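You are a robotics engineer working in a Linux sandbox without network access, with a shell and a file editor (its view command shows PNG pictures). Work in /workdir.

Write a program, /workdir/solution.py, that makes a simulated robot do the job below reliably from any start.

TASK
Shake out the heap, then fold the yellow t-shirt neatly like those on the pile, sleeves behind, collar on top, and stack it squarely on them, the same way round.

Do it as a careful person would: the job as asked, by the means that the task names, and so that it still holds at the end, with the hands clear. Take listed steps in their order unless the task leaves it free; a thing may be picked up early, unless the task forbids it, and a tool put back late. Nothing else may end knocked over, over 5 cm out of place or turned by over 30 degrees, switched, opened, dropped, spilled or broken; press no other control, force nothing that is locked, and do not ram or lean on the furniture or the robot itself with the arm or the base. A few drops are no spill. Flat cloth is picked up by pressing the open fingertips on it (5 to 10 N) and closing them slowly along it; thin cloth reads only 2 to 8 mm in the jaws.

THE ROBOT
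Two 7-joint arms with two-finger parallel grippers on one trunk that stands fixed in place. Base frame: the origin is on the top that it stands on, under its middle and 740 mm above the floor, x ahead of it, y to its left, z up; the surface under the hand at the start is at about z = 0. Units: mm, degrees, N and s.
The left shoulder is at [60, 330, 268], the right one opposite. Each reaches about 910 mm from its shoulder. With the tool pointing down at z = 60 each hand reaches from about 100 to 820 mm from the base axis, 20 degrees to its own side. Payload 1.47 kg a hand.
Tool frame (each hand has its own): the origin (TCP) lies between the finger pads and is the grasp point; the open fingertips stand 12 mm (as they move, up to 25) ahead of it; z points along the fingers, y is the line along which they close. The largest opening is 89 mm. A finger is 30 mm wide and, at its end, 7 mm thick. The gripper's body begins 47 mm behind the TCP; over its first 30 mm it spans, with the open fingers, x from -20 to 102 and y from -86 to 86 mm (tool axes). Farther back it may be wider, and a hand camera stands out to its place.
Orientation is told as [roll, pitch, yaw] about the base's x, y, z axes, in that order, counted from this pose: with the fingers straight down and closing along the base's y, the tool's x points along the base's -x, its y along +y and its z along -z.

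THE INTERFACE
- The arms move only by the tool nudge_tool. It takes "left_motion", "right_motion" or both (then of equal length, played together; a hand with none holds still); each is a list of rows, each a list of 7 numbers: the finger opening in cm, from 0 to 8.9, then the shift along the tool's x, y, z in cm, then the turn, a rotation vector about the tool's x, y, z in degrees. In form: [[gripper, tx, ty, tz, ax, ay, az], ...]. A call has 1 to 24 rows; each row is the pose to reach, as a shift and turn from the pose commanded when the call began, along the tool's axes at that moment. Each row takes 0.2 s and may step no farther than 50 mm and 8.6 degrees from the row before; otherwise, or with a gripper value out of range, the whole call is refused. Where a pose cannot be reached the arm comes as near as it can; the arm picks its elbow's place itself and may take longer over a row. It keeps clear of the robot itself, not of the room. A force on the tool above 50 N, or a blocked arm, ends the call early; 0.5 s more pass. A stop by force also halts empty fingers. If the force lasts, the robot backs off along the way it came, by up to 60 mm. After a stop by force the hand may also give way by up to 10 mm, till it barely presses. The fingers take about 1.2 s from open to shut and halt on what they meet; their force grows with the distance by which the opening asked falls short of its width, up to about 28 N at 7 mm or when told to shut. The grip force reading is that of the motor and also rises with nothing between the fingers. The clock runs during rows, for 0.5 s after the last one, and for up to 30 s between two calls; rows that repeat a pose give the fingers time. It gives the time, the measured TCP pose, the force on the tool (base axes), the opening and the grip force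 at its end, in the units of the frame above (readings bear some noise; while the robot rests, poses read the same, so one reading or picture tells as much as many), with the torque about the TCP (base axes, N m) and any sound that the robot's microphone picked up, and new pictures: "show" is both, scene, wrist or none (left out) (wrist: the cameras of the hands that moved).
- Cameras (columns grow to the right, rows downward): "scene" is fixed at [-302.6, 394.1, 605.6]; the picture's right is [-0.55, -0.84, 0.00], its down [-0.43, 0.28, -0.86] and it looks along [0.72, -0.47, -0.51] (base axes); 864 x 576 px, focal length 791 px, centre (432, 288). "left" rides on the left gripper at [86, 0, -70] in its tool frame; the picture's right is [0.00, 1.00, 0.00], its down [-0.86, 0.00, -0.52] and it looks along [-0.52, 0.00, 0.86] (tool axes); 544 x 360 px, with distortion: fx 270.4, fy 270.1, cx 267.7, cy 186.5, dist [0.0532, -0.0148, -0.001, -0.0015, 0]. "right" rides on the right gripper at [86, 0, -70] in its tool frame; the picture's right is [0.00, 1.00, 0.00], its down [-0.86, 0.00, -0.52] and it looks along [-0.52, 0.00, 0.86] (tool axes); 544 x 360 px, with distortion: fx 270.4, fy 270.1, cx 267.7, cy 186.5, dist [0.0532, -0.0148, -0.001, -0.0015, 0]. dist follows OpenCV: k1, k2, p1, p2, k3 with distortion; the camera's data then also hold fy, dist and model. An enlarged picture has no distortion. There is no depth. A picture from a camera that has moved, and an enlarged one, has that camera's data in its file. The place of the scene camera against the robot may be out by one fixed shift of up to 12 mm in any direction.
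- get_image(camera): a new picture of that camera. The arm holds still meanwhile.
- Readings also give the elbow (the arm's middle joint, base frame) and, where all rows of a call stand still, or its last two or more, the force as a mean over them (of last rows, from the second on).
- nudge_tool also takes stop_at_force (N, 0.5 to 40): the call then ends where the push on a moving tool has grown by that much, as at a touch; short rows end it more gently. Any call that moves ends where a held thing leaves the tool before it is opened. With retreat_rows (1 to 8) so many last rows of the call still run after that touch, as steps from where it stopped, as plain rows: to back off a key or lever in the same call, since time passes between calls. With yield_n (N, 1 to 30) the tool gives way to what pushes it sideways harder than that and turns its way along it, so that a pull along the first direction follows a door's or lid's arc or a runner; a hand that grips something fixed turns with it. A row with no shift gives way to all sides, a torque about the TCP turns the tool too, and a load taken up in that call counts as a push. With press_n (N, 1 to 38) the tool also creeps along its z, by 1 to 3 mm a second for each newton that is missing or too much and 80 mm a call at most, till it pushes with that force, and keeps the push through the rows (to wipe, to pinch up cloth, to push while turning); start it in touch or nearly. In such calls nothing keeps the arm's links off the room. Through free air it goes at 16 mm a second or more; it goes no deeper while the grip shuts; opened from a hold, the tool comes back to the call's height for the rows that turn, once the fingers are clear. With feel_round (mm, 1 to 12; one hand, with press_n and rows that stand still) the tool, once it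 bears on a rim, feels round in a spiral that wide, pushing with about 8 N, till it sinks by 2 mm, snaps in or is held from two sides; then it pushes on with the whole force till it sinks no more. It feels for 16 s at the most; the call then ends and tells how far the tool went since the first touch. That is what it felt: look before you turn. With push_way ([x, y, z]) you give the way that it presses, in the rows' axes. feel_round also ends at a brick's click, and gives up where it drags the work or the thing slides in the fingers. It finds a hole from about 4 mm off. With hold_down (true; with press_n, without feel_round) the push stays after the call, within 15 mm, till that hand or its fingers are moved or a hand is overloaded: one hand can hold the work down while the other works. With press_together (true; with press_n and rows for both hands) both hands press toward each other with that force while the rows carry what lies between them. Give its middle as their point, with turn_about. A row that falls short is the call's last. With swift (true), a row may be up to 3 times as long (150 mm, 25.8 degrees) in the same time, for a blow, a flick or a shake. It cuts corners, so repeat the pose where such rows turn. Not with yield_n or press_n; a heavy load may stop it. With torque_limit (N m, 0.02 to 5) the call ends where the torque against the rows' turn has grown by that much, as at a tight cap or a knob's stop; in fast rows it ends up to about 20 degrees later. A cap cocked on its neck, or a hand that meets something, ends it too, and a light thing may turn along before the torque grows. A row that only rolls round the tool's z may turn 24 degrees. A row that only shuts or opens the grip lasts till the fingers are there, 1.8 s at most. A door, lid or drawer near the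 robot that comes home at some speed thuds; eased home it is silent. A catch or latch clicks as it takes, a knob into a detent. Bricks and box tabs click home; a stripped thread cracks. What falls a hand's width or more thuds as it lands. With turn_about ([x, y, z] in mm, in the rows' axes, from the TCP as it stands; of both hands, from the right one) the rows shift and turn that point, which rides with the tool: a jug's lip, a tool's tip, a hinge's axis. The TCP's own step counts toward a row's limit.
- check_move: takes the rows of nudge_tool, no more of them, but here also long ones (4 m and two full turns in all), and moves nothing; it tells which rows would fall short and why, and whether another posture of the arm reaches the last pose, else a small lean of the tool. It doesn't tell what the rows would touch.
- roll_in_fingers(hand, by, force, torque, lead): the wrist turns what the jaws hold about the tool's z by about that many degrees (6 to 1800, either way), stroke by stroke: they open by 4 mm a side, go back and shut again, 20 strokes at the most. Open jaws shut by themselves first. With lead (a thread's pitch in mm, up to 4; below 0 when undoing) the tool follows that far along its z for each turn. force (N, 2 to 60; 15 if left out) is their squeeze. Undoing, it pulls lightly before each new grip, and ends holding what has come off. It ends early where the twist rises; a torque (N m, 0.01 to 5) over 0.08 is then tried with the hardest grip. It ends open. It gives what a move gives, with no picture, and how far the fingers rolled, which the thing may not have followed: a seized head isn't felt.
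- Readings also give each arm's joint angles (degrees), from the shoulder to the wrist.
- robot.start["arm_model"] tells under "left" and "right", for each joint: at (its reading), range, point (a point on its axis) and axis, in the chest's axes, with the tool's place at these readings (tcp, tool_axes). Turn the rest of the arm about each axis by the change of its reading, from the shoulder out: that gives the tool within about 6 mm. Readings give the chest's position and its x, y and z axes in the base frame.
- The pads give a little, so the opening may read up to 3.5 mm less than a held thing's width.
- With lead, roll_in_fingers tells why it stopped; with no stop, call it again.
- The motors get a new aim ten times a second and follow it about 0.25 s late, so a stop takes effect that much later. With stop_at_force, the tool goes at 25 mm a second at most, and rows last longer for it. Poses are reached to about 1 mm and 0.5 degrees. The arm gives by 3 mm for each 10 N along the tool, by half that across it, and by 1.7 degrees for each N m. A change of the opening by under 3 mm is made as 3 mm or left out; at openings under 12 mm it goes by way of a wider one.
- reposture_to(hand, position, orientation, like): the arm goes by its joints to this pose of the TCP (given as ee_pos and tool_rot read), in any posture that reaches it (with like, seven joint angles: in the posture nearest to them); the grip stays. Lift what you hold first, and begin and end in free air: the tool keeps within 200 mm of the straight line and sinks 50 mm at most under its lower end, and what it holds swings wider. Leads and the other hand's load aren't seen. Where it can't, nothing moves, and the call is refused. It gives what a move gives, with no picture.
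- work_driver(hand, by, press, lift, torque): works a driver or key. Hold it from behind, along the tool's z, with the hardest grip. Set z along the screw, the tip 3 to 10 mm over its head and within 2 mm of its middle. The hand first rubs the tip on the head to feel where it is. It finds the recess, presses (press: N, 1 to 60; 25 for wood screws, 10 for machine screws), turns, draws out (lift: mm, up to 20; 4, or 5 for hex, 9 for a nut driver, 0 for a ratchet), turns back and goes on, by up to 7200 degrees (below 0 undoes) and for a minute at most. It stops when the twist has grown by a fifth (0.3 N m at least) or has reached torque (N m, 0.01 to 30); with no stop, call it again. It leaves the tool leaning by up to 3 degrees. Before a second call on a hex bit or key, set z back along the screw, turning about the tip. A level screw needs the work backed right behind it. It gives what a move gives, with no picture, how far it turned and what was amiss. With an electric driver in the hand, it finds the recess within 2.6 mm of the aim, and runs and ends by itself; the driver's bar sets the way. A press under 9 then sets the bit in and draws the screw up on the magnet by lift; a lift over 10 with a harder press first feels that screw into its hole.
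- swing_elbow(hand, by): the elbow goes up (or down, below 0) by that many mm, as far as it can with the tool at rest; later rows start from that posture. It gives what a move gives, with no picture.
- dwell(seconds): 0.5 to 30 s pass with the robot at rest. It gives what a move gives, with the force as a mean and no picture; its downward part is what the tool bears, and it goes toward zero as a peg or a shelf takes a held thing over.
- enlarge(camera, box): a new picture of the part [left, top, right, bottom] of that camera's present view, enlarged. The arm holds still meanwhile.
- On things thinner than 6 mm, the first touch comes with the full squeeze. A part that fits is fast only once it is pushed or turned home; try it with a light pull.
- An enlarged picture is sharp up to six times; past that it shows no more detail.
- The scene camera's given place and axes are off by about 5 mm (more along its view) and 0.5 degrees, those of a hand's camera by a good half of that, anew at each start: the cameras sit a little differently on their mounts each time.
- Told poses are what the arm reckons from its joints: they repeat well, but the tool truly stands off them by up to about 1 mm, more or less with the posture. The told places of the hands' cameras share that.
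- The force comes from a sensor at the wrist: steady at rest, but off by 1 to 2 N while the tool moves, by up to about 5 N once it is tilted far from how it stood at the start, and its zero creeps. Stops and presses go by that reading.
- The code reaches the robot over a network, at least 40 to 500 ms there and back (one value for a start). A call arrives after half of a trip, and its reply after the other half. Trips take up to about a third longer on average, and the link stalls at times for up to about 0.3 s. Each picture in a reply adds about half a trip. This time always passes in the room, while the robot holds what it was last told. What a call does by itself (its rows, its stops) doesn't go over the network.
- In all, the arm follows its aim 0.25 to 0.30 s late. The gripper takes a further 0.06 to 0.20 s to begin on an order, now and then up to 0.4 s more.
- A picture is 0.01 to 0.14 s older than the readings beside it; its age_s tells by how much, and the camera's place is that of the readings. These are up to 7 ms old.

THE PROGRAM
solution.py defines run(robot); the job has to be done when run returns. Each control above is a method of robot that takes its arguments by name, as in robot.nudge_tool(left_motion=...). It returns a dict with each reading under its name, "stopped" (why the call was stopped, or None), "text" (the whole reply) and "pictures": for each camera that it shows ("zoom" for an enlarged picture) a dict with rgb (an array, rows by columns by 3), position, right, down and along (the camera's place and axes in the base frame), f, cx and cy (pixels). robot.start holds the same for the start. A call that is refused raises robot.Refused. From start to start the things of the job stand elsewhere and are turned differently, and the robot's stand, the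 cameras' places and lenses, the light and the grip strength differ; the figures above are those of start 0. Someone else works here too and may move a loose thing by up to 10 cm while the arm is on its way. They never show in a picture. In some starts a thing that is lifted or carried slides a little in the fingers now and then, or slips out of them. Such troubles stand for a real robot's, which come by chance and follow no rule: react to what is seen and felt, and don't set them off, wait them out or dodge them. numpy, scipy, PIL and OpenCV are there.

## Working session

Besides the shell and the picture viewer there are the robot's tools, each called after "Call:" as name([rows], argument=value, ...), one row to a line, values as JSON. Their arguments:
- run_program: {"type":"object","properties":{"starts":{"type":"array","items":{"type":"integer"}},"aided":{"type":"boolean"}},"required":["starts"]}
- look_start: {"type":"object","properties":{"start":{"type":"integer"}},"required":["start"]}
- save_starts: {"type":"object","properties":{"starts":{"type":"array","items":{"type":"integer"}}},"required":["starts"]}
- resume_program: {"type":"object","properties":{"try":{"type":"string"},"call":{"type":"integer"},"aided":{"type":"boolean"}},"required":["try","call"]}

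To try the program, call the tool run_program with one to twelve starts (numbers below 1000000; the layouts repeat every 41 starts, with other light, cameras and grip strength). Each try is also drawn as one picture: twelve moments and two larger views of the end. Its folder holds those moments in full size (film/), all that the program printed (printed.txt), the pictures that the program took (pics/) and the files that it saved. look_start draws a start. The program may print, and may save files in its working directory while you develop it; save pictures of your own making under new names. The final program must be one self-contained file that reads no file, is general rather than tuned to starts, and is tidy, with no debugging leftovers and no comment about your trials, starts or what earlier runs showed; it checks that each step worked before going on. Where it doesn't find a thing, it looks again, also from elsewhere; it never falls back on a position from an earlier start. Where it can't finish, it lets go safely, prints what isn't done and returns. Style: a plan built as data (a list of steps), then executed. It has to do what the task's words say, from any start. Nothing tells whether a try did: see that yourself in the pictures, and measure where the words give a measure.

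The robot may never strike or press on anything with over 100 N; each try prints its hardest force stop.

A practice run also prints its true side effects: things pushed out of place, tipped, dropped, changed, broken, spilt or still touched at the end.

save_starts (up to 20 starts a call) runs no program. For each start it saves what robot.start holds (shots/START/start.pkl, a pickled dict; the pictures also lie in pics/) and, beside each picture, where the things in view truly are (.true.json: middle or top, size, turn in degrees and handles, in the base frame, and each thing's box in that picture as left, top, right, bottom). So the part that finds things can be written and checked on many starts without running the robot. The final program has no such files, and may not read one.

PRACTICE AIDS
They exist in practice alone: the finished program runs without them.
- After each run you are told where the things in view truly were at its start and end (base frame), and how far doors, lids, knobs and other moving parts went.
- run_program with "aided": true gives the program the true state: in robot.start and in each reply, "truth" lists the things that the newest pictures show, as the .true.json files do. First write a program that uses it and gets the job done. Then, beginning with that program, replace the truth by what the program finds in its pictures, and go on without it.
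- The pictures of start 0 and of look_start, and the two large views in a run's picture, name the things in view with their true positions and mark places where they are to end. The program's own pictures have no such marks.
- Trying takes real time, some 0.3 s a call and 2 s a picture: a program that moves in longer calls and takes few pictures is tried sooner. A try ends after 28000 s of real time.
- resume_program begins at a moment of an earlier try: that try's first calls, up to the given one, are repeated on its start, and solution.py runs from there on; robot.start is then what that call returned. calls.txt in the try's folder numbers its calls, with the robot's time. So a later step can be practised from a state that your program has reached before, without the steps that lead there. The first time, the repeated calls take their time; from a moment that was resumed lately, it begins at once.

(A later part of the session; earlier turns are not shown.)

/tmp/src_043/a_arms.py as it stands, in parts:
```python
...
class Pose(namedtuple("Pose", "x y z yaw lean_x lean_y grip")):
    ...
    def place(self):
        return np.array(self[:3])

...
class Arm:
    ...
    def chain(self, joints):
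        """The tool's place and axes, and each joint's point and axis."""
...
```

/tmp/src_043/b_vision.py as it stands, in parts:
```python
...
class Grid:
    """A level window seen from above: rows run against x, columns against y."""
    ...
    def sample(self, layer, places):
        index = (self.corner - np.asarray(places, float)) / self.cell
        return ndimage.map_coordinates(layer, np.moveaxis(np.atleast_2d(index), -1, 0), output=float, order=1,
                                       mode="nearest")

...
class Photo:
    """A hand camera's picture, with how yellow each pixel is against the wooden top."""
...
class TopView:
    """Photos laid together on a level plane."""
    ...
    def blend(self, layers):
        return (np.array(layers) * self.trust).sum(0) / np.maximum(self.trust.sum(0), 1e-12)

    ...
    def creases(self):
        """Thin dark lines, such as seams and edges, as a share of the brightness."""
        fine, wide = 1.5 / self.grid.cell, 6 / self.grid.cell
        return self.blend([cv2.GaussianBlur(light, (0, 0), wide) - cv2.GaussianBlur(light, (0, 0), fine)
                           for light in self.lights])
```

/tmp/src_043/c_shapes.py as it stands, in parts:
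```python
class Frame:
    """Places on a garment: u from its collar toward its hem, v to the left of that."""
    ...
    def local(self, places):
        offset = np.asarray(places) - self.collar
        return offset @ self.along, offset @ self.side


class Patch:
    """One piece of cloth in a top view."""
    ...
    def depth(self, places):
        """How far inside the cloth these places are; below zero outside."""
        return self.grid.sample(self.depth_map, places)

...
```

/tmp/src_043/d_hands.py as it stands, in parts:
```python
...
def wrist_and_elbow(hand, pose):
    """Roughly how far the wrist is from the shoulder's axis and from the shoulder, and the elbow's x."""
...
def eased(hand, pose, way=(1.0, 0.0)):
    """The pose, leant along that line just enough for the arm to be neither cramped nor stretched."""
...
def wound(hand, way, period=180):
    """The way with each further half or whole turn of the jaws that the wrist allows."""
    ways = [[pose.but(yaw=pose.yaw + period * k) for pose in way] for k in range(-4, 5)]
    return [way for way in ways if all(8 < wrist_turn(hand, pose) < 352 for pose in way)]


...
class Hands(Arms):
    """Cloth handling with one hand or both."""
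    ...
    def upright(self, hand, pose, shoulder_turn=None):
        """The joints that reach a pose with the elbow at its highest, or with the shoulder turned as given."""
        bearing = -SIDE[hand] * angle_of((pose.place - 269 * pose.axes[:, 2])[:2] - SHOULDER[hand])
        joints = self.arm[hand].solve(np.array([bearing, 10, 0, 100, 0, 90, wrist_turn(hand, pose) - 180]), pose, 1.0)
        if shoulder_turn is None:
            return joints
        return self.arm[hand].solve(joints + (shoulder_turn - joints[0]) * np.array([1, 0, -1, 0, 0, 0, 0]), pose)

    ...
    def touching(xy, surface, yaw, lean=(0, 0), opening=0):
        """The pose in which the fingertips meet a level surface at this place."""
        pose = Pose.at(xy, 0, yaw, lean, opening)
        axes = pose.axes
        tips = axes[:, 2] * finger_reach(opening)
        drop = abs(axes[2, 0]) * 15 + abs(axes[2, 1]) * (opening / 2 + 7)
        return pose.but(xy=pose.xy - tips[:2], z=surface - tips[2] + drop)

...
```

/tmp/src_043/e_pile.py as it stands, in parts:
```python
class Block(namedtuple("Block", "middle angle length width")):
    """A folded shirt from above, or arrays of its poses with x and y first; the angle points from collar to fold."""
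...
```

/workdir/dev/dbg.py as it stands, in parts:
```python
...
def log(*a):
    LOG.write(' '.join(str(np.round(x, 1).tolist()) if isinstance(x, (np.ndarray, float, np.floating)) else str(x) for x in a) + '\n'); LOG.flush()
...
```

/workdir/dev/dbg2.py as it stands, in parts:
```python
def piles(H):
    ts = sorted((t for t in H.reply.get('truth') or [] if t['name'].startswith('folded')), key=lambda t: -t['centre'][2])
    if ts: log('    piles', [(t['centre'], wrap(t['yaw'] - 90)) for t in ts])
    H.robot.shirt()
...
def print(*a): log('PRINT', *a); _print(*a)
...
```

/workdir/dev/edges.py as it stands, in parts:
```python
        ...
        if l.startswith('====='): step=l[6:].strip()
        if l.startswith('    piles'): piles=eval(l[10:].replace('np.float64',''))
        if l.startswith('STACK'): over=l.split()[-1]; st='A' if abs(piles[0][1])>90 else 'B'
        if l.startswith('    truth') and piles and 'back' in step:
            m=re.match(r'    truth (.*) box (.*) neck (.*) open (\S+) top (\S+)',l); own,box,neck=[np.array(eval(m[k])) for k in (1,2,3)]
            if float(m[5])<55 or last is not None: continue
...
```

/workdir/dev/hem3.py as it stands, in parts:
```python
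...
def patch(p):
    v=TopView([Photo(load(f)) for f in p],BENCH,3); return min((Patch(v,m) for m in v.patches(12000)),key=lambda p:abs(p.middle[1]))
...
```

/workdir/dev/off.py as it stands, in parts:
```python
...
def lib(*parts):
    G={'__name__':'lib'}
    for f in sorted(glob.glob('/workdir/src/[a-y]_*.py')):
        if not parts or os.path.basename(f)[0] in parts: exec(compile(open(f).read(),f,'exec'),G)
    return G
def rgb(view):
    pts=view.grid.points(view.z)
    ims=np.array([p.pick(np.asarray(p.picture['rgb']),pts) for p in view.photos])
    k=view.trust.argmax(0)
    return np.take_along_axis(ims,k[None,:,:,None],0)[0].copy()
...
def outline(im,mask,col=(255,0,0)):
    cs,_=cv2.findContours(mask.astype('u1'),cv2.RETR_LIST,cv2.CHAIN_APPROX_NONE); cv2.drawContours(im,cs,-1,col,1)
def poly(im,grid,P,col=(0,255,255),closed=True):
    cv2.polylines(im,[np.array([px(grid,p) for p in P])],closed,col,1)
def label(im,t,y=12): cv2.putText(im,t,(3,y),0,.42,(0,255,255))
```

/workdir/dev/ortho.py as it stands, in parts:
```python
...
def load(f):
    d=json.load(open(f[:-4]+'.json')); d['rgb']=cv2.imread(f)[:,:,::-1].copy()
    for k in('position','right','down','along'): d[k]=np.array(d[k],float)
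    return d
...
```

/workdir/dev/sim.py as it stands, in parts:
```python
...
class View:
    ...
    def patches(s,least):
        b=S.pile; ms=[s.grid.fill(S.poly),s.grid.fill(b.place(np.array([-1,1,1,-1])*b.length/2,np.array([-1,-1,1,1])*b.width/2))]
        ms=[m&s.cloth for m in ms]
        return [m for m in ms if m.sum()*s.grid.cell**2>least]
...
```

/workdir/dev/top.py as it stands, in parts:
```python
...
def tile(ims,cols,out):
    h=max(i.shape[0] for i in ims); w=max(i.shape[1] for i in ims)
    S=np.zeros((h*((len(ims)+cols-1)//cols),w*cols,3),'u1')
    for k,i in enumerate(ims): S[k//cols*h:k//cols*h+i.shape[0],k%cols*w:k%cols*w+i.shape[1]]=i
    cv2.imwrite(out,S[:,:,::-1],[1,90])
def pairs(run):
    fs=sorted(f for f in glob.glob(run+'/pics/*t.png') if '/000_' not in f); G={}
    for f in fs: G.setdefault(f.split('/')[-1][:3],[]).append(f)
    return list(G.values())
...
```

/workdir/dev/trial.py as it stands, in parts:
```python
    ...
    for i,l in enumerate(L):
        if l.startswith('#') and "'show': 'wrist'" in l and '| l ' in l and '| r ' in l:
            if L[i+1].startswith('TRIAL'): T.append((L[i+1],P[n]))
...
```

View /workdir/pics/a.jpg

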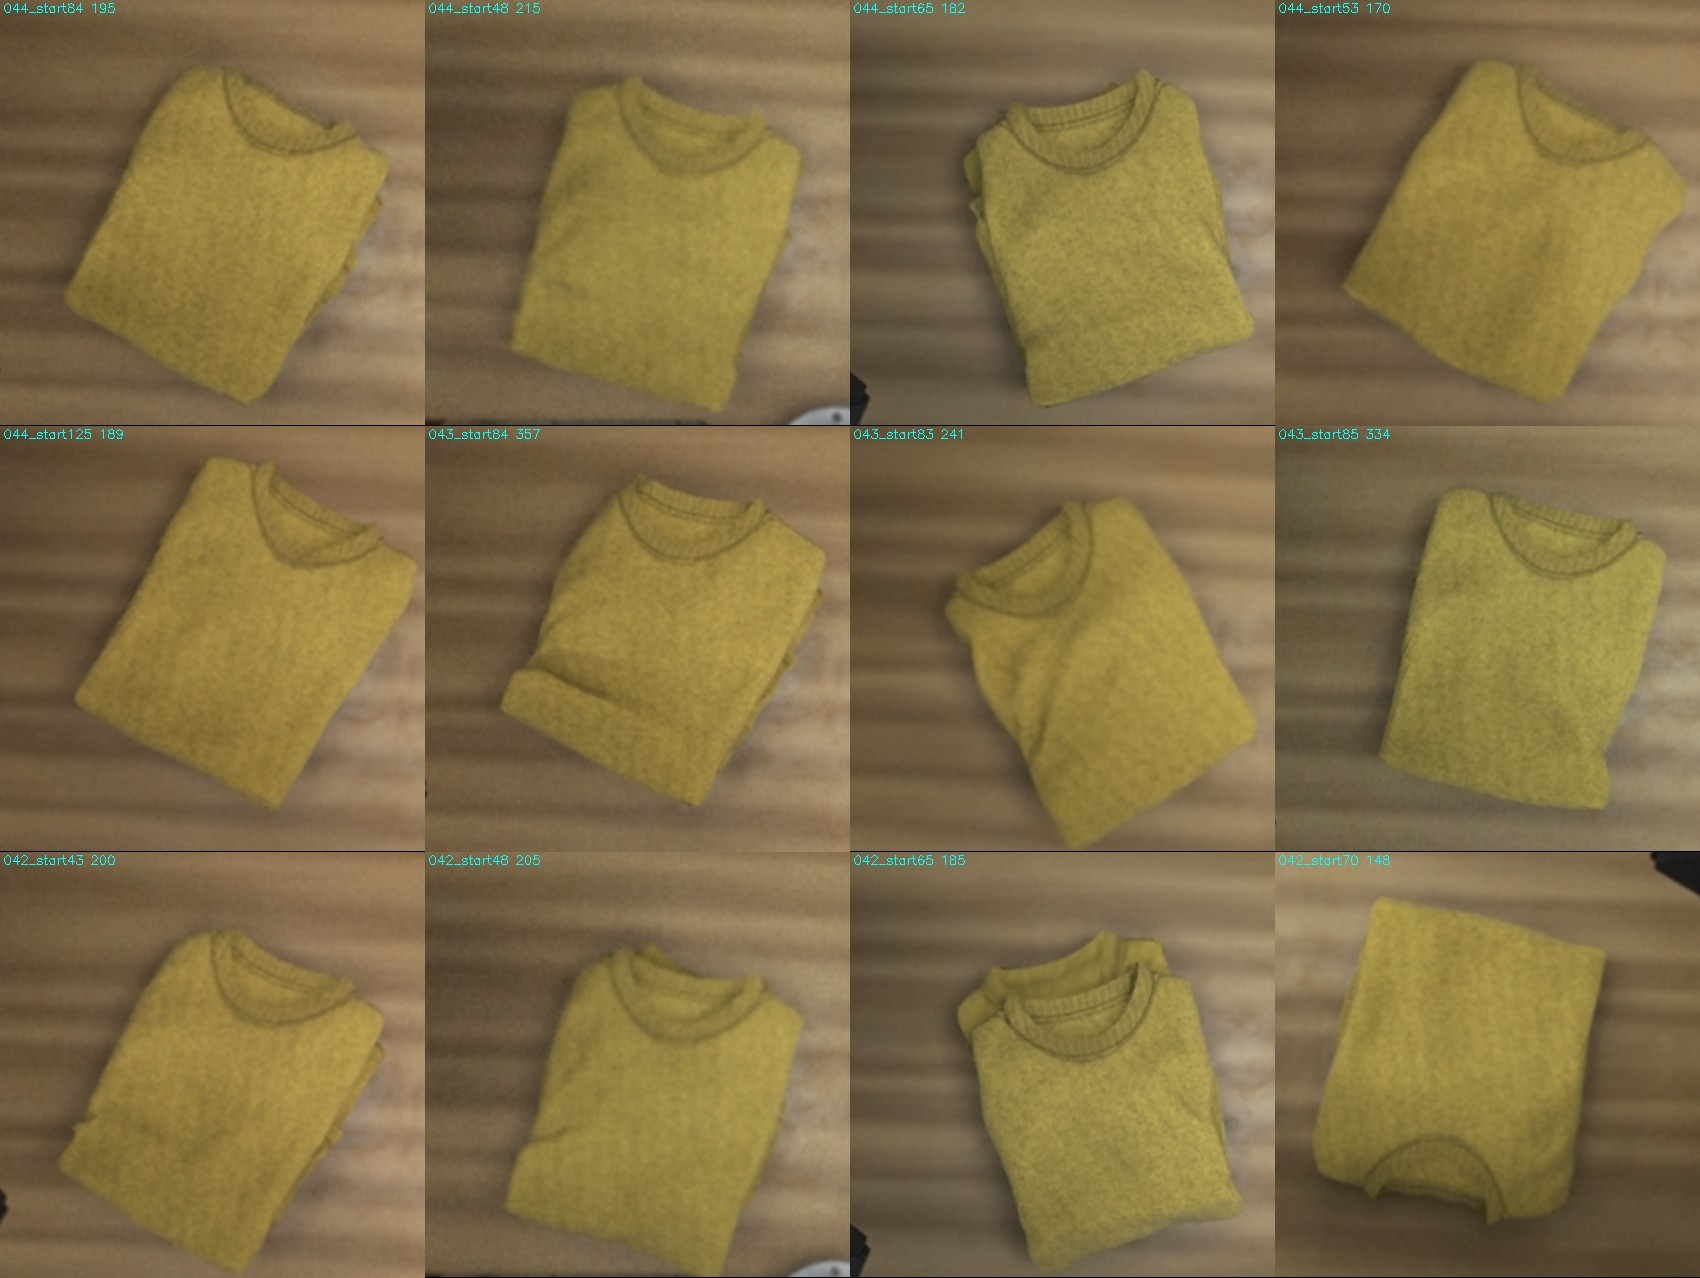

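```bash
cd /workdir && cat dev/off.py | head -40; cat > /tmp/k.py <<'EOF'
import sys,pickle; sys.path.insert(0,'/workdir/dev')
from off import *
G=lib(); G.pop('__name__'); globals().update(G)
s=pickle.load(open('/workdir/shots/0/start.pkl','rb'))
class R: start=s
H=Hands(R)
print(H.arm['left'].limits.tolist())
for x in (255,270,285,300,315):
  for lean in (0,4,8,12,16):
    p=H.touching(np.array([x,315.]),58,-86+180*0,(lean,5))
    p=wound('left',[p],180)
    p=p[-1][0]
    q=H.upright('left',p); 
    print(x,lean,np.round(wrist_and_elbow('left',p)),np.round(q).astype(int).tolist(),np.round(H.arm['left'].chain(q)[2][3]), 'eased',eased('left',p).lean)
EOF
python /tmp/k.py
```

```text
import sys,glob,json,os
sys.path.insert(0,'/workdir/dev')
from top import load,pairs,tile
import numpy as np,cv2
def lib(*parts):
    G={'__name__':'lib'}
    for f in sorted(glob.glob('/workdir/src/[a-y]_*.py')):
        if not parts or os.path.basename(f)[0] in parts: exec(compile(open(f).read(),f,'exec'),G)
    return G
def rgb(view):
    pts=view.grid.points(view.z)
    ims=np.array([p.pick(np.asarray(p.picture['rgb']),pts) for p in view.photos])
    k=view.trust.argmax(0)
    return np.take_along_axis(ims,k[None,:,:,None],0)[0].copy()
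def px(grid,p): 
    i=(grid.corner-np.asarray(p)[:2])/grid.cell
    return int(round(i[1])),int(round(i[0]))
def outline(im,mask,col=(255,0,0)):
    cs,_=cv2.findContours(mask.astype('u1'),cv2.RETR_LIST,cv2.CHAIN_APPROX_NONE); cv2.drawContours(im,cs,-1,col,1)
def poly(im,grid,P,col=(0,255,255),closed=True):
    cv2.polylines(im,[np.array([px(grid,p) for p in P])],closed,col,1)
def label(im,t,y=12): cv2.putText(im,t,(3,y),0,.42,(0,255,255))
[[-175.0, 175.0], [-116.0, 118.0], [-175.0, 175.0], [-3.0, 181.0], [-175.0, 175.0], [-95.0, 178.0], [-175.0, 175.0]]
255 0 [ 119.  146. -146.] [-1, -50, 1, 181, 7, 49, 88] [-129.  325.  498.] eased [18.  5.]
255 4 [ 140.  166. -117.] [-1, -43, 1, 177, 7, 50, 89] [-101.  326.  518.] eased [18.  5.]
255 8 [161. 185. -88.] [-1, -37, 0, 173, 6, 52, 89] [-74. 327. 534.] eased [18.  5.]
255 12 [182. 205. -60.] [-1, -32, 0, 170, 6, 54, 89] [-48. 328. 545.] eased [18.  5.]
255 16 [203. 224. -33.] [-1, -26, 0, 166, 6, 56, 89] [-23. 328. 554.] eased [16.  5.]
270 0 [ 134.  158. -122.] [-1, -43, 1, 178, 8, 45, 88] [-103.  327.  517.] eased [14.  5.]
270 4 [155. 179. -94.] [-1, -38, 0, 175, 7, 47, 88] [-77. 327. 532.] eased [14.  5.]
270 8 [176. 198. -67.] [-1, -32, 0, 171, 7, 50, 89] [-52. 328. 544.] eased [14.  5.]
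270 12 [197. 218. -41.] [-1, -27, 0, 167, 6, 53, 89] [-28. 328. 552.] eased [14.  5.]
270 16 [218. 238. -15.] [-1, -23, 0, 164, 6, 55, 89] [ -4. 329. 559.] eased [16.  5.]
285 0 [149. 171. -99.] [-1, -38, 0, 176, 8, 43, 88] [-78. 328. 532.] eased [12.  5.]
285 4 [170. 192. -72.] [-1, -33, 0, 172, 7, 45, 88] [-55. 328. 543.] eased [12.  5.]
285 8 [191. 212. -47.] [-1, -28, 0, 168, 7, 48, 89] [-32. 328. 551.] eased [12.  5.]
285 12 [212. 232. -22.] [-1, -24, 0, 164, 6, 51, 89] [ -9. 329. 558.] eased [12.  5.]
285 16 [233. 251.   3.] [-1, -19, 0, 161, 6, 55, 89] [ 13. 329. 562.] eased [16.  5.]
300 0 [164. 184. -76.] [0, -33, 0, 173, 8, 40, 88] [-55. 329. 543.] eased [8. 5.]
300 4 [185. 205. -52.] [-1, -29, 0, 169, 7, 44, 88] [-34. 329. 551.] eased [8. 5.]
300 8 [206. 225. -28.] [-1, -24, 0, 165, 7, 47, 88] [-13. 329. 557.] eased [8. 5.]
300 12 [227. 246.  -4.] [-1, -20, 0, 162, 6, 51, 89] [  9. 329. 561.] eased [12.  5.]
300 16 [248. 265.  20.] [-1, -16, 0, 158, 6, 54, 89] [ 30. 329. 564.] eased [16.  5.]
315 0 [179. 198. -55.] [0, -29, 0, 170, 8, 39, 88] [-34. 329. 551.] eased [4. 5.]
315 4 [200. 219. -32.] [0, -25, 0, 166, 7, 42, 88] [-14. 329. 556.] eased [4. 5.]
315 8 [221. 239.  -9.] [-1, -21, 0, 163, 7, 46, 88] [  6. 329. 561.] eased [8. 5.]
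315 12 [242. 259.  13.] [-1, -17, 0, 159, 6, 50, 89] [ 26. 329. 564.] eased [12.  5.]
315 16 [263. 279.  36.] [-1, -13, 0, 155, 6, 54, 89] [ 46. 330. 565.] eased [16.  5.]
```

```bash
cd /workdir && cat dev/pilecases.sh dev/stagemap.py dev/simall.sh dev/only_pile.py
```

```text
PILE=1 CASES="4 151,-535,9 up;8 66,-511,8 down;9 176,-593,17 up;8 134,-532,-27 down;8 83,-531,-18 down;8 176,-490,30 down;8 60,-560,33 down;8 60,-560,-33 down;8 75,-513,-9 down;8 97,-579,-13 down;1 276,474,162 down;1 279,573,214 down;1 279,480,214 down;1 279,480,147 down;1 390,573,214 down;1 390,573,147 down" PAT='why|PRINT|FAILED|room (-|[0-9] )|Error|PUSH' W=170 bash dev/simall.sh | uniq | head -${N:-90}
# room of the carry for staging places
import sys,os,glob; sys.path.insert(0,'/workdir/dev')
from fake import *
G={'__name__':'sol'}; Fake.G=G
for f in sorted(glob.glob('/workdir/src/[a-y]_*.py')): exec(compile(open(f).read(),f,'exec'),G)
globals().update({k:v for k,v in G.items() if not k.startswith('__')})
class Done(Exception): pass
def approach(s,plans,breaks=()):
    best=-99
    for plan in plans:
        for l in wound('left',plan['left']):
            for r in wound('right',plan['right']):
                ways={'left':l,'right':r}
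                if camera_gap(ways)<=0: continue
                route=s.roomiest(s.routes({h:s.hover(h,w[0]) for h,w in ways.items()}))
                if not route: continue
                first,*rest=staged(ways,breaks)
                best=max(best,s.room({h:route[h]+w for h,w in first.items()},*rest))
    raise Done(best)
Folder.approach=approach
for st,sgn,a0 in ((4,-1,0),(0,1,180)):
    j=Job(Fake(st,[pairs('/workdir/runs/011_start4')[1]])); H=j.hands
    H.go_to({h:lookout(h) for h in HANDS}); H.square_elbows()
    packet=Block(np.array([210.,0]),0,221,184); g=BENCH
    patch=Patch(NS(grid=g),g.fill(packet.place(np.array([-1,1,1,-1])*110,np.array([-1,-1,1,1])*92)))
    for da in (-12,0,12):
        print('start',st,'angle',da,'x=',list(range(290,431,20)))
        for y in (230,255,280,305):
            row=[]
            for x in range(290,431,20):
                try: H.carry(patch,packet,Block(np.array([x,sgn*y],float),a0+da,229,189),42)
                except Done as e: row.append(round(e.args[0]))
            print('   ',y,row,flush=True)
cd /workdir
CASES=${CASES:-"4 151,-535,9 up;8 66,-511,8 down;9 176,-593,17 up;0 305,506,182 up;1 279,573,214 down;2 386,479,147 down"}
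IFS=';'; for c in $CASES; do IFS=' '; set -- $c; python dev/sim.py $1 $2 $3 >/dev/null; echo "--- $c"; grep -E "$PAT" /tmp/f_start$1/log.txt | cut -c1-${W:-200}; done

PLAN[:] = [s for s in PLAN if 'pile' in s.name]
Job.push_pile_back = lambda j: j.push_pile(j.home, PILE_TOP + 1, 22, 10)
PLAN[-1] = announce(Step('push the pile back', Job.push_pile_back, Job.pile_is_back))
STAGE = (345, 272)
```

```bash
cd /workdir && for r in runs/04[24]_*; do echo "$r $(grep -c '^PUSH' $r/log.txt) $(grep '^PILE' $r/log.txt | awk '{printf "%s%s%s ; ", $2,$3,$4}')"; done
```

```text
runs/042_start41 2 [301.2,506.8]-177.8 ; [351.7,251.1]-176.1 ; [351.8,251.3]-176.4 ; [305.7,507.0]-175.8 ; 
runs/042_start43 4 [353.8,521.4]147.3 ; [389.5,502.2]157.8 ; [355.3,246.5]-176.3 ; [354.7,246.6]-176.4 ; [380.1,513.1]148.2 ; [354.0,528.0]146.0 ; 
runs/042_start44 2 [349.2,562.1]165.1 ; [356.9,248.4]-176.5 ; [356.9,248.3]-176.5 ; [364.7,566.8]165.3 ; 
runs/042_start45 4 [151.6,-535.1]8.5 ; [282.7,-505.3]14.5 ; [316.2,-243.8]-4.4 ; [316.2,-243.9]-4.2 ; [239.3,-558.5]-13.6 ; [153.0,-544.3]9.3 ; 
runs/042_start46 4 [352.0,575.1]-146.7 ; [274.2,524.1]-152.8 ; [356.5,255.3]-176.4 ; [356.6,255.3]-176.4 ; [328.3,569.9]-144.4 ; [334.2,560.9]-149.1 ; 
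runs/042_start48 5 [278.5,475.4]161.8 ; [382.1,436.0]162.7 ; [353.2,246.0]-177.5 ; [353.8,245.9]-177.4 ; [355.8,455.9]168.4 ; [349.1,436.9]160.6 ; [269.8,473.7]160.3 ; 
runs/042_start50 4 [112.2,-573.6]-13.0 ; [217.8,-582.9]-6.5 ; [330.0,-242.4]-4.4 ; [330.0,-242.4]-4.6 ; [191.8,-605.0]-18.9 ; [110.2,-576.0]-12.3 ; 
runs/042_start54 3 [339.5,510.4]157.9 ; [382.7,497.4]165.4 ; [358.6,250.4]-176.5 ; [358.8,250.4]-176.4 ; [357.5,509.1]160.1 ; 
runs/042_start58 4 [176.1,-503.4]4.0 ; [282.5,-483.3]15.7 ; [303.3,-243.7]-5.7 ; [303.8,-243.8]-5.7 ; [264.7,-505.7]-4.2 ; [176.8,-507.9]4.1 ; 
runs/042_start63 3 [348.1,546.7]155.4 ; [386.2,531.2]164.3 ; [361.0,249.0]-176.5 ; [361.7,249.1]-176.5 ; [359.4,545.6]157.1 ; 
runs/042_start65 2 [300.7,549.0]-165.6 ; [356.0,249.6]-176.4 ; [356.0,249.7]-176.5 ; [302.2,556.7]-163.2 ; 
runs/042_start70 4 [97.6,-578.6]-13.5 ; [179.8,-599.1]-12.5 ; [317.3,-249.4]-4.3 ; [317.3,-249.5]-4.7 ; [169.1,-621.5]-26.4 ; [95.7,-583.6]-12.9 ; 
runs/044_start125 3 [350.3,519.2]147.0 ; [385.7,497.7]156.8 ; [356.0,247.5]-176.4 ; [356.1,247.5]-176.3 ; [370.4,510.1]148.2 ; 
runs/044_start42 2 [316.2,481.4]-153.8 ; [354.2,246.6]-177.3 ; [353.5,246.5]-177.1 ; [306.8,475.5]-149.4 ; 
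runs/044_start47 0 
runs/044_start48 6 [278.4,475.6]162.4 ; [380.4,432.5]160.2 ; [352.8,245.1]-177.8 ; [352.4,245.1]-177.6 ; [363.9,448.6]167.4 ; [353.0,419.1]156.8 ; [361.5,441.5]158.7 ; [274.4,474.4]162.2 ; 
runs/044_start53 2 [388.0,495.7]147.9 ; [362.3,247.0]-176.5 ; [362.8,247.2]-176.4 ; [391.4,499.8]150.7 ; 
runs/044_start55 2 [298.8,505.0]-179.4 ; [355.6,249.7]-176.8 ; [355.2,250.2]-177.0 ; [299.7,512.1]-174.9 ; 
runs/044_start56 0 
runs/044_start60 0 
runs/044_start61 0 
runs/044_start62 5 [294.2,500.7]152.8 ; [381.2,462.6]168.2 ; [354.3,247.1]-176.9 ; [354.2,246.8]-177.1 ; [358.3,481.2]167.2 ; [350.5,463.5]160.5 ; [291.0,495.7]153.8 ; 
runs/044_start65 2 [300.9,548.9]-165.4 ; [355.3,248.3]-175.9 ; [355.4,248.4]-176.0 ; [300.6,549.9]-162.3 ; 
runs/044_start84 4 [350.6,520.5]147.0 ; [387.3,497.6]158.4 ; [356.9,249.0]-176.8 ; [356.3,248.7]-176.7 ; [372.8,509.8]147.3 ; [344.4,528.2]145.6 ; 
```

```bash
cd /workdir && cat > dev/stacks.py <<'EOF'
# stacks.py runs... : neckline fit and crease measure on the picture taken right after stacking
import sys,re; sys.path.insert(0,'/workdir/dev')
from off import *
G=lib(); G.pop('__name__'); globals().update(G)
def arc(patch, frame):
    lines, v = patch.view.creases(), np.linspace(-40, 40, 33)
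    return max((np.median(patch.grid.sample(lines, frame.place(u - 0.014 * v**2, v + shift))), u, shift)
               for u in range(-100, 30, 2) for shift in range(-50, 51, 2))
out=[]
for r in sys.argv[1:]:
    P=[p for p in pairs(r) if len(p)==1]; k=0; prev=None; piles=None
    for l in open(r+'/log.txt'):
        if l.startswith('#') and "'show': 'wrist'" in l and not('| l ' in l and '| r ' in l): k+=1
        if l.startswith('    piles'): piles=eval(l[10:].replace('np.float64',''))
        if l.startswith('PILE'): m=re.match(r'PILE (\[.*\]) (\S+)',l); pile=Block(np.array(eval(m[1])),float(m[2]),217,176); kp=k-1
        if l.startswith('    truth'): t=re.match(r'    truth (.*) box (.*) neck (.*) open (\S+) top (\S+)',l)
        if l.startswith('STACK') and float(t[5])>60:
            def patch_of(k,z):
                v=TopView([Photo(load(P[k][0]))],Grid(pile.middle[0]+np.array([-170,170]),pile.middle[1]+np.array([-150,150]),1.5),z)
                return Patch(v,v.patches(15000)[0])
            fr=Frame(pile.middle,pile.angle); p=patch_of(k-1,62); a=arc(p,fr); b=arc(patch_of(kp,42),fr)
            n=Frame(piles[0][0][:2],piles[0][1]).local(np.array(eval(t[3]))[:2])
            light=p.view.blend(p.view.lights); band=cv2.GaussianBlur(light,(0,0),9)-cv2.GaussianBlur(light,(0,0),2)
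            u,v=fr.local(p.places); inner=(p.depth(p.places)>20)&(u>a[1]+18)
            rough=np.percentile(np.abs(band[p.mask][inner]),98)
            print(r[5:].ljust(13),'arc %.3f %4d %4d'%a,' pile %.3f %4d %4d'%b,' true neck %5.0f %4.0f'%n,' rough %.3f'%rough,'top',t[5],'over',l.split()[-1])
            im=rgb(p.view); im=np.clip(im*(150/np.percentile(im,90)),0,255).astype('u1'); w=np.linspace(-40,40,9); poly(im,p.grid,fr.place(a[1]-.014*w**2,w+a[2]),closed=False); poly(im,p.grid,pile.outline(6),(255,0,0))
            label(im,r[5:]+' %.3f'%rough); out.append((rough,im[:226,:200]))
tile([im for _,im in sorted(out,key=lambda x:x[0])],9,'/workdir/pics/a.jpg')
EOF
python dev/stacks.py runs/04[1234]_*
```

```text
041_start0    arc 0.061  -48  -18  pile 0.075  -38   -2  true neck   -98  -11  rough 0.058 top 81.0 over 11.6
041_start11   arc 0.074  -90    8  pile 0.092  -96    4  true neck   -91   12  rough 0.074 top 82.0 over 12.6
041_start16   arc 0.074  -46    8  pile 0.081  -40   -2  true neck   -99    4  rough 0.051 top 75.0 over 11.6
041_start18   arc 0.065  -34   -2  pile 0.076  -38    0  true neck   -88    0  rough 0.042 top 75.0 over 13.4
041_start19   arc 0.102  -54   -4  pile 0.075  -40   -2  true neck   -88   -2  rough 0.066 top 81.0 over 9.9
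041_start2    arc 0.099  -46    4  pile 0.093 -100    4  true neck   -72    4  rough 0.121 top 87.0 over 15.3
041_start22   arc 0.057  -56   12  pile 0.079 -100    4  true neck   -89   10  rough 0.115 top 86.0 over 4.3
041_start27   arc 0.065  -40   10  pile 0.079  -38   -2  true neck   -92    7  rough 0.041 top 76.0 over 16.7
041_start5    arc 0.067  -50   22  pile 0.078  -40   -2  true neck  -103   22  rough 0.053 top 81.0 over 8.6
041_start6    arc 0.070 -100    0  pile 0.078  -38   -2  true neck   -99  -12  rough 0.078 top 79.0 over 7.9
041_start8    arc 0.064  -32   12  pile 0.079  -40    0  true neck   -81   11  rough 0.071 top 76.0 over 12.5
042_start41   arc 0.065  -48    0  pile 0.079  -40   -4  true neck  -107    5  rough 0.045 top 79.0 over 18.2
042_start43   arc 0.067  -50  -22  pile 0.079  -40   -2  true neck  -107  -16  rough 0.041 top 78.0 over 21.6
042_start44   arc 0.063  -48  -20  pile 0.072  -38   -2  true neck  -105  -18  rough 0.044 top 84.0 over 15.8
042_start45   arc 0.061  -48    2  pile 0.078  -40    0  true neck  -104    2  rough 0.049 top 76.0 over 11.3
042_start46   arc 0.069  -94   14  pile 0.071  -38   -2  true neck   -93    1  rough 0.071 top 81.0 over 18.5
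042_start48   arc 0.053  -38  -16  pile 0.076  -40   -2  true neck   -94  -16  rough 0.038 top 76.0 over 20.2
042_start50   arc 0.059  -56   10  pile 0.074  -40   -2  true neck  -111    9  rough 0.033 top 74.0 over 10.9
042_start54   arc 0.055  -48   -2  pile 0.076  -40   -4  true neck  -107   -0  rough 0.035 top 83.0 over 17.7
042_start58   arc 0.057  -52    6  pile 0.080  -40   -2  true neck  -105   -1  rough 0.053 top 80.0 over 15.1
042_start63   arc 0.060  -62    0  pile 0.074  -40   -2  true neck  -118    1  rough 0.033 top 77.0 over 15.3
042_start65   arc 0.068  -18   14  pile 0.083  -38   -2  true neck   -69   16  rough 0.048 top 82.0 over 30.1
042_start70   arc 0.065  -62    0  pile 0.078  -40   -2  true neck  -119   -3  rough 0.034 top 76.0 over 14.6
043_start82   arc 0.063  -58   -6  pile 0.078  -38   -2  true neck  -115   -3  rough 0.030 top 77.0 over 12.4
043_start83   arc 0.058  -48   -8  pile 0.073  -38   -2  true neck  -107  -11  rough 0.069 top 84.0 over 16.6
043_start84   arc 0.056  -46  -44  pile 0.082  -40   -2  true neck  -102  -43  rough 0.132 top 78.0 over 14.2
043_start85   arc 0.063  -58   16  pile 0.081  -38   -2  true neck  -115   12  rough 0.044 top 80.0 over 13.5
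043_start87   arc 0.048  -70  -14  pile 0.071  -40   -2  true neck  -122  -10  rough 0.059 top 77.0 over 13.7
043_start88   arc 0.030  -70   50  pile 0.075  -38   -2  true neck  -119   54  rough 0.161 top 77.0 over 39.8
043_start88   arc 0.050  -50   22  pile 0.077  -38    0  true neck  -111   19  rough 0.051 top 85.0 over 11.7
043_start90   arc 0.058  -52    0  pile 0.071  -40   -2  true neck  -102    6  rough 0.055 top 82.0 over 7.4
043_start91   arc 0.062  -64    6  pile 0.080  -40   -2  true neck  -118    4  rough 0.045 top 75.0 over 14.4
043_start92   arc 0.061  -50    6  pile 0.080  -40   -2  true neck  -106    7  rough 0.037 top 78.0 over 18.5
043_start93   arc 0.067  -58    2  pile 0.111  -94    4  true neck  -117    1  rough 0.035 top 78.0 over 12.1
043_start98   arc 0.054  -98   10  pile 0.074  -40    0  true neck  -121    8  rough 0.095 top 76.0 over 27.7
044_start125  arc 0.073  -60   -6  pile 0.078  -40   -4  true neck  -114   -8  rough 0.036 top 81.0 over 14.4
044_start48   arc 0.051 -100   -6  pile 0.078  -40   -2  true neck  -101  -10  rough 0.074 top 84.0 over 16.5
044_start53   arc 0.064  -66    0  pile 0.074  -38   -2  true neck  -120    2  rough 0.035 top 76.0 over 19.2
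044_start65   arc 0.069  -40   18  pile 0.081  -38   -2  true neck   -99   19  rough 0.047 top 80.0 over 16.3
044_start84   arc 0.063  -70  -24  pile 0.082  -40   -2  true neck  -119  -21  rough 0.031 top 78.0 over 16.9
```

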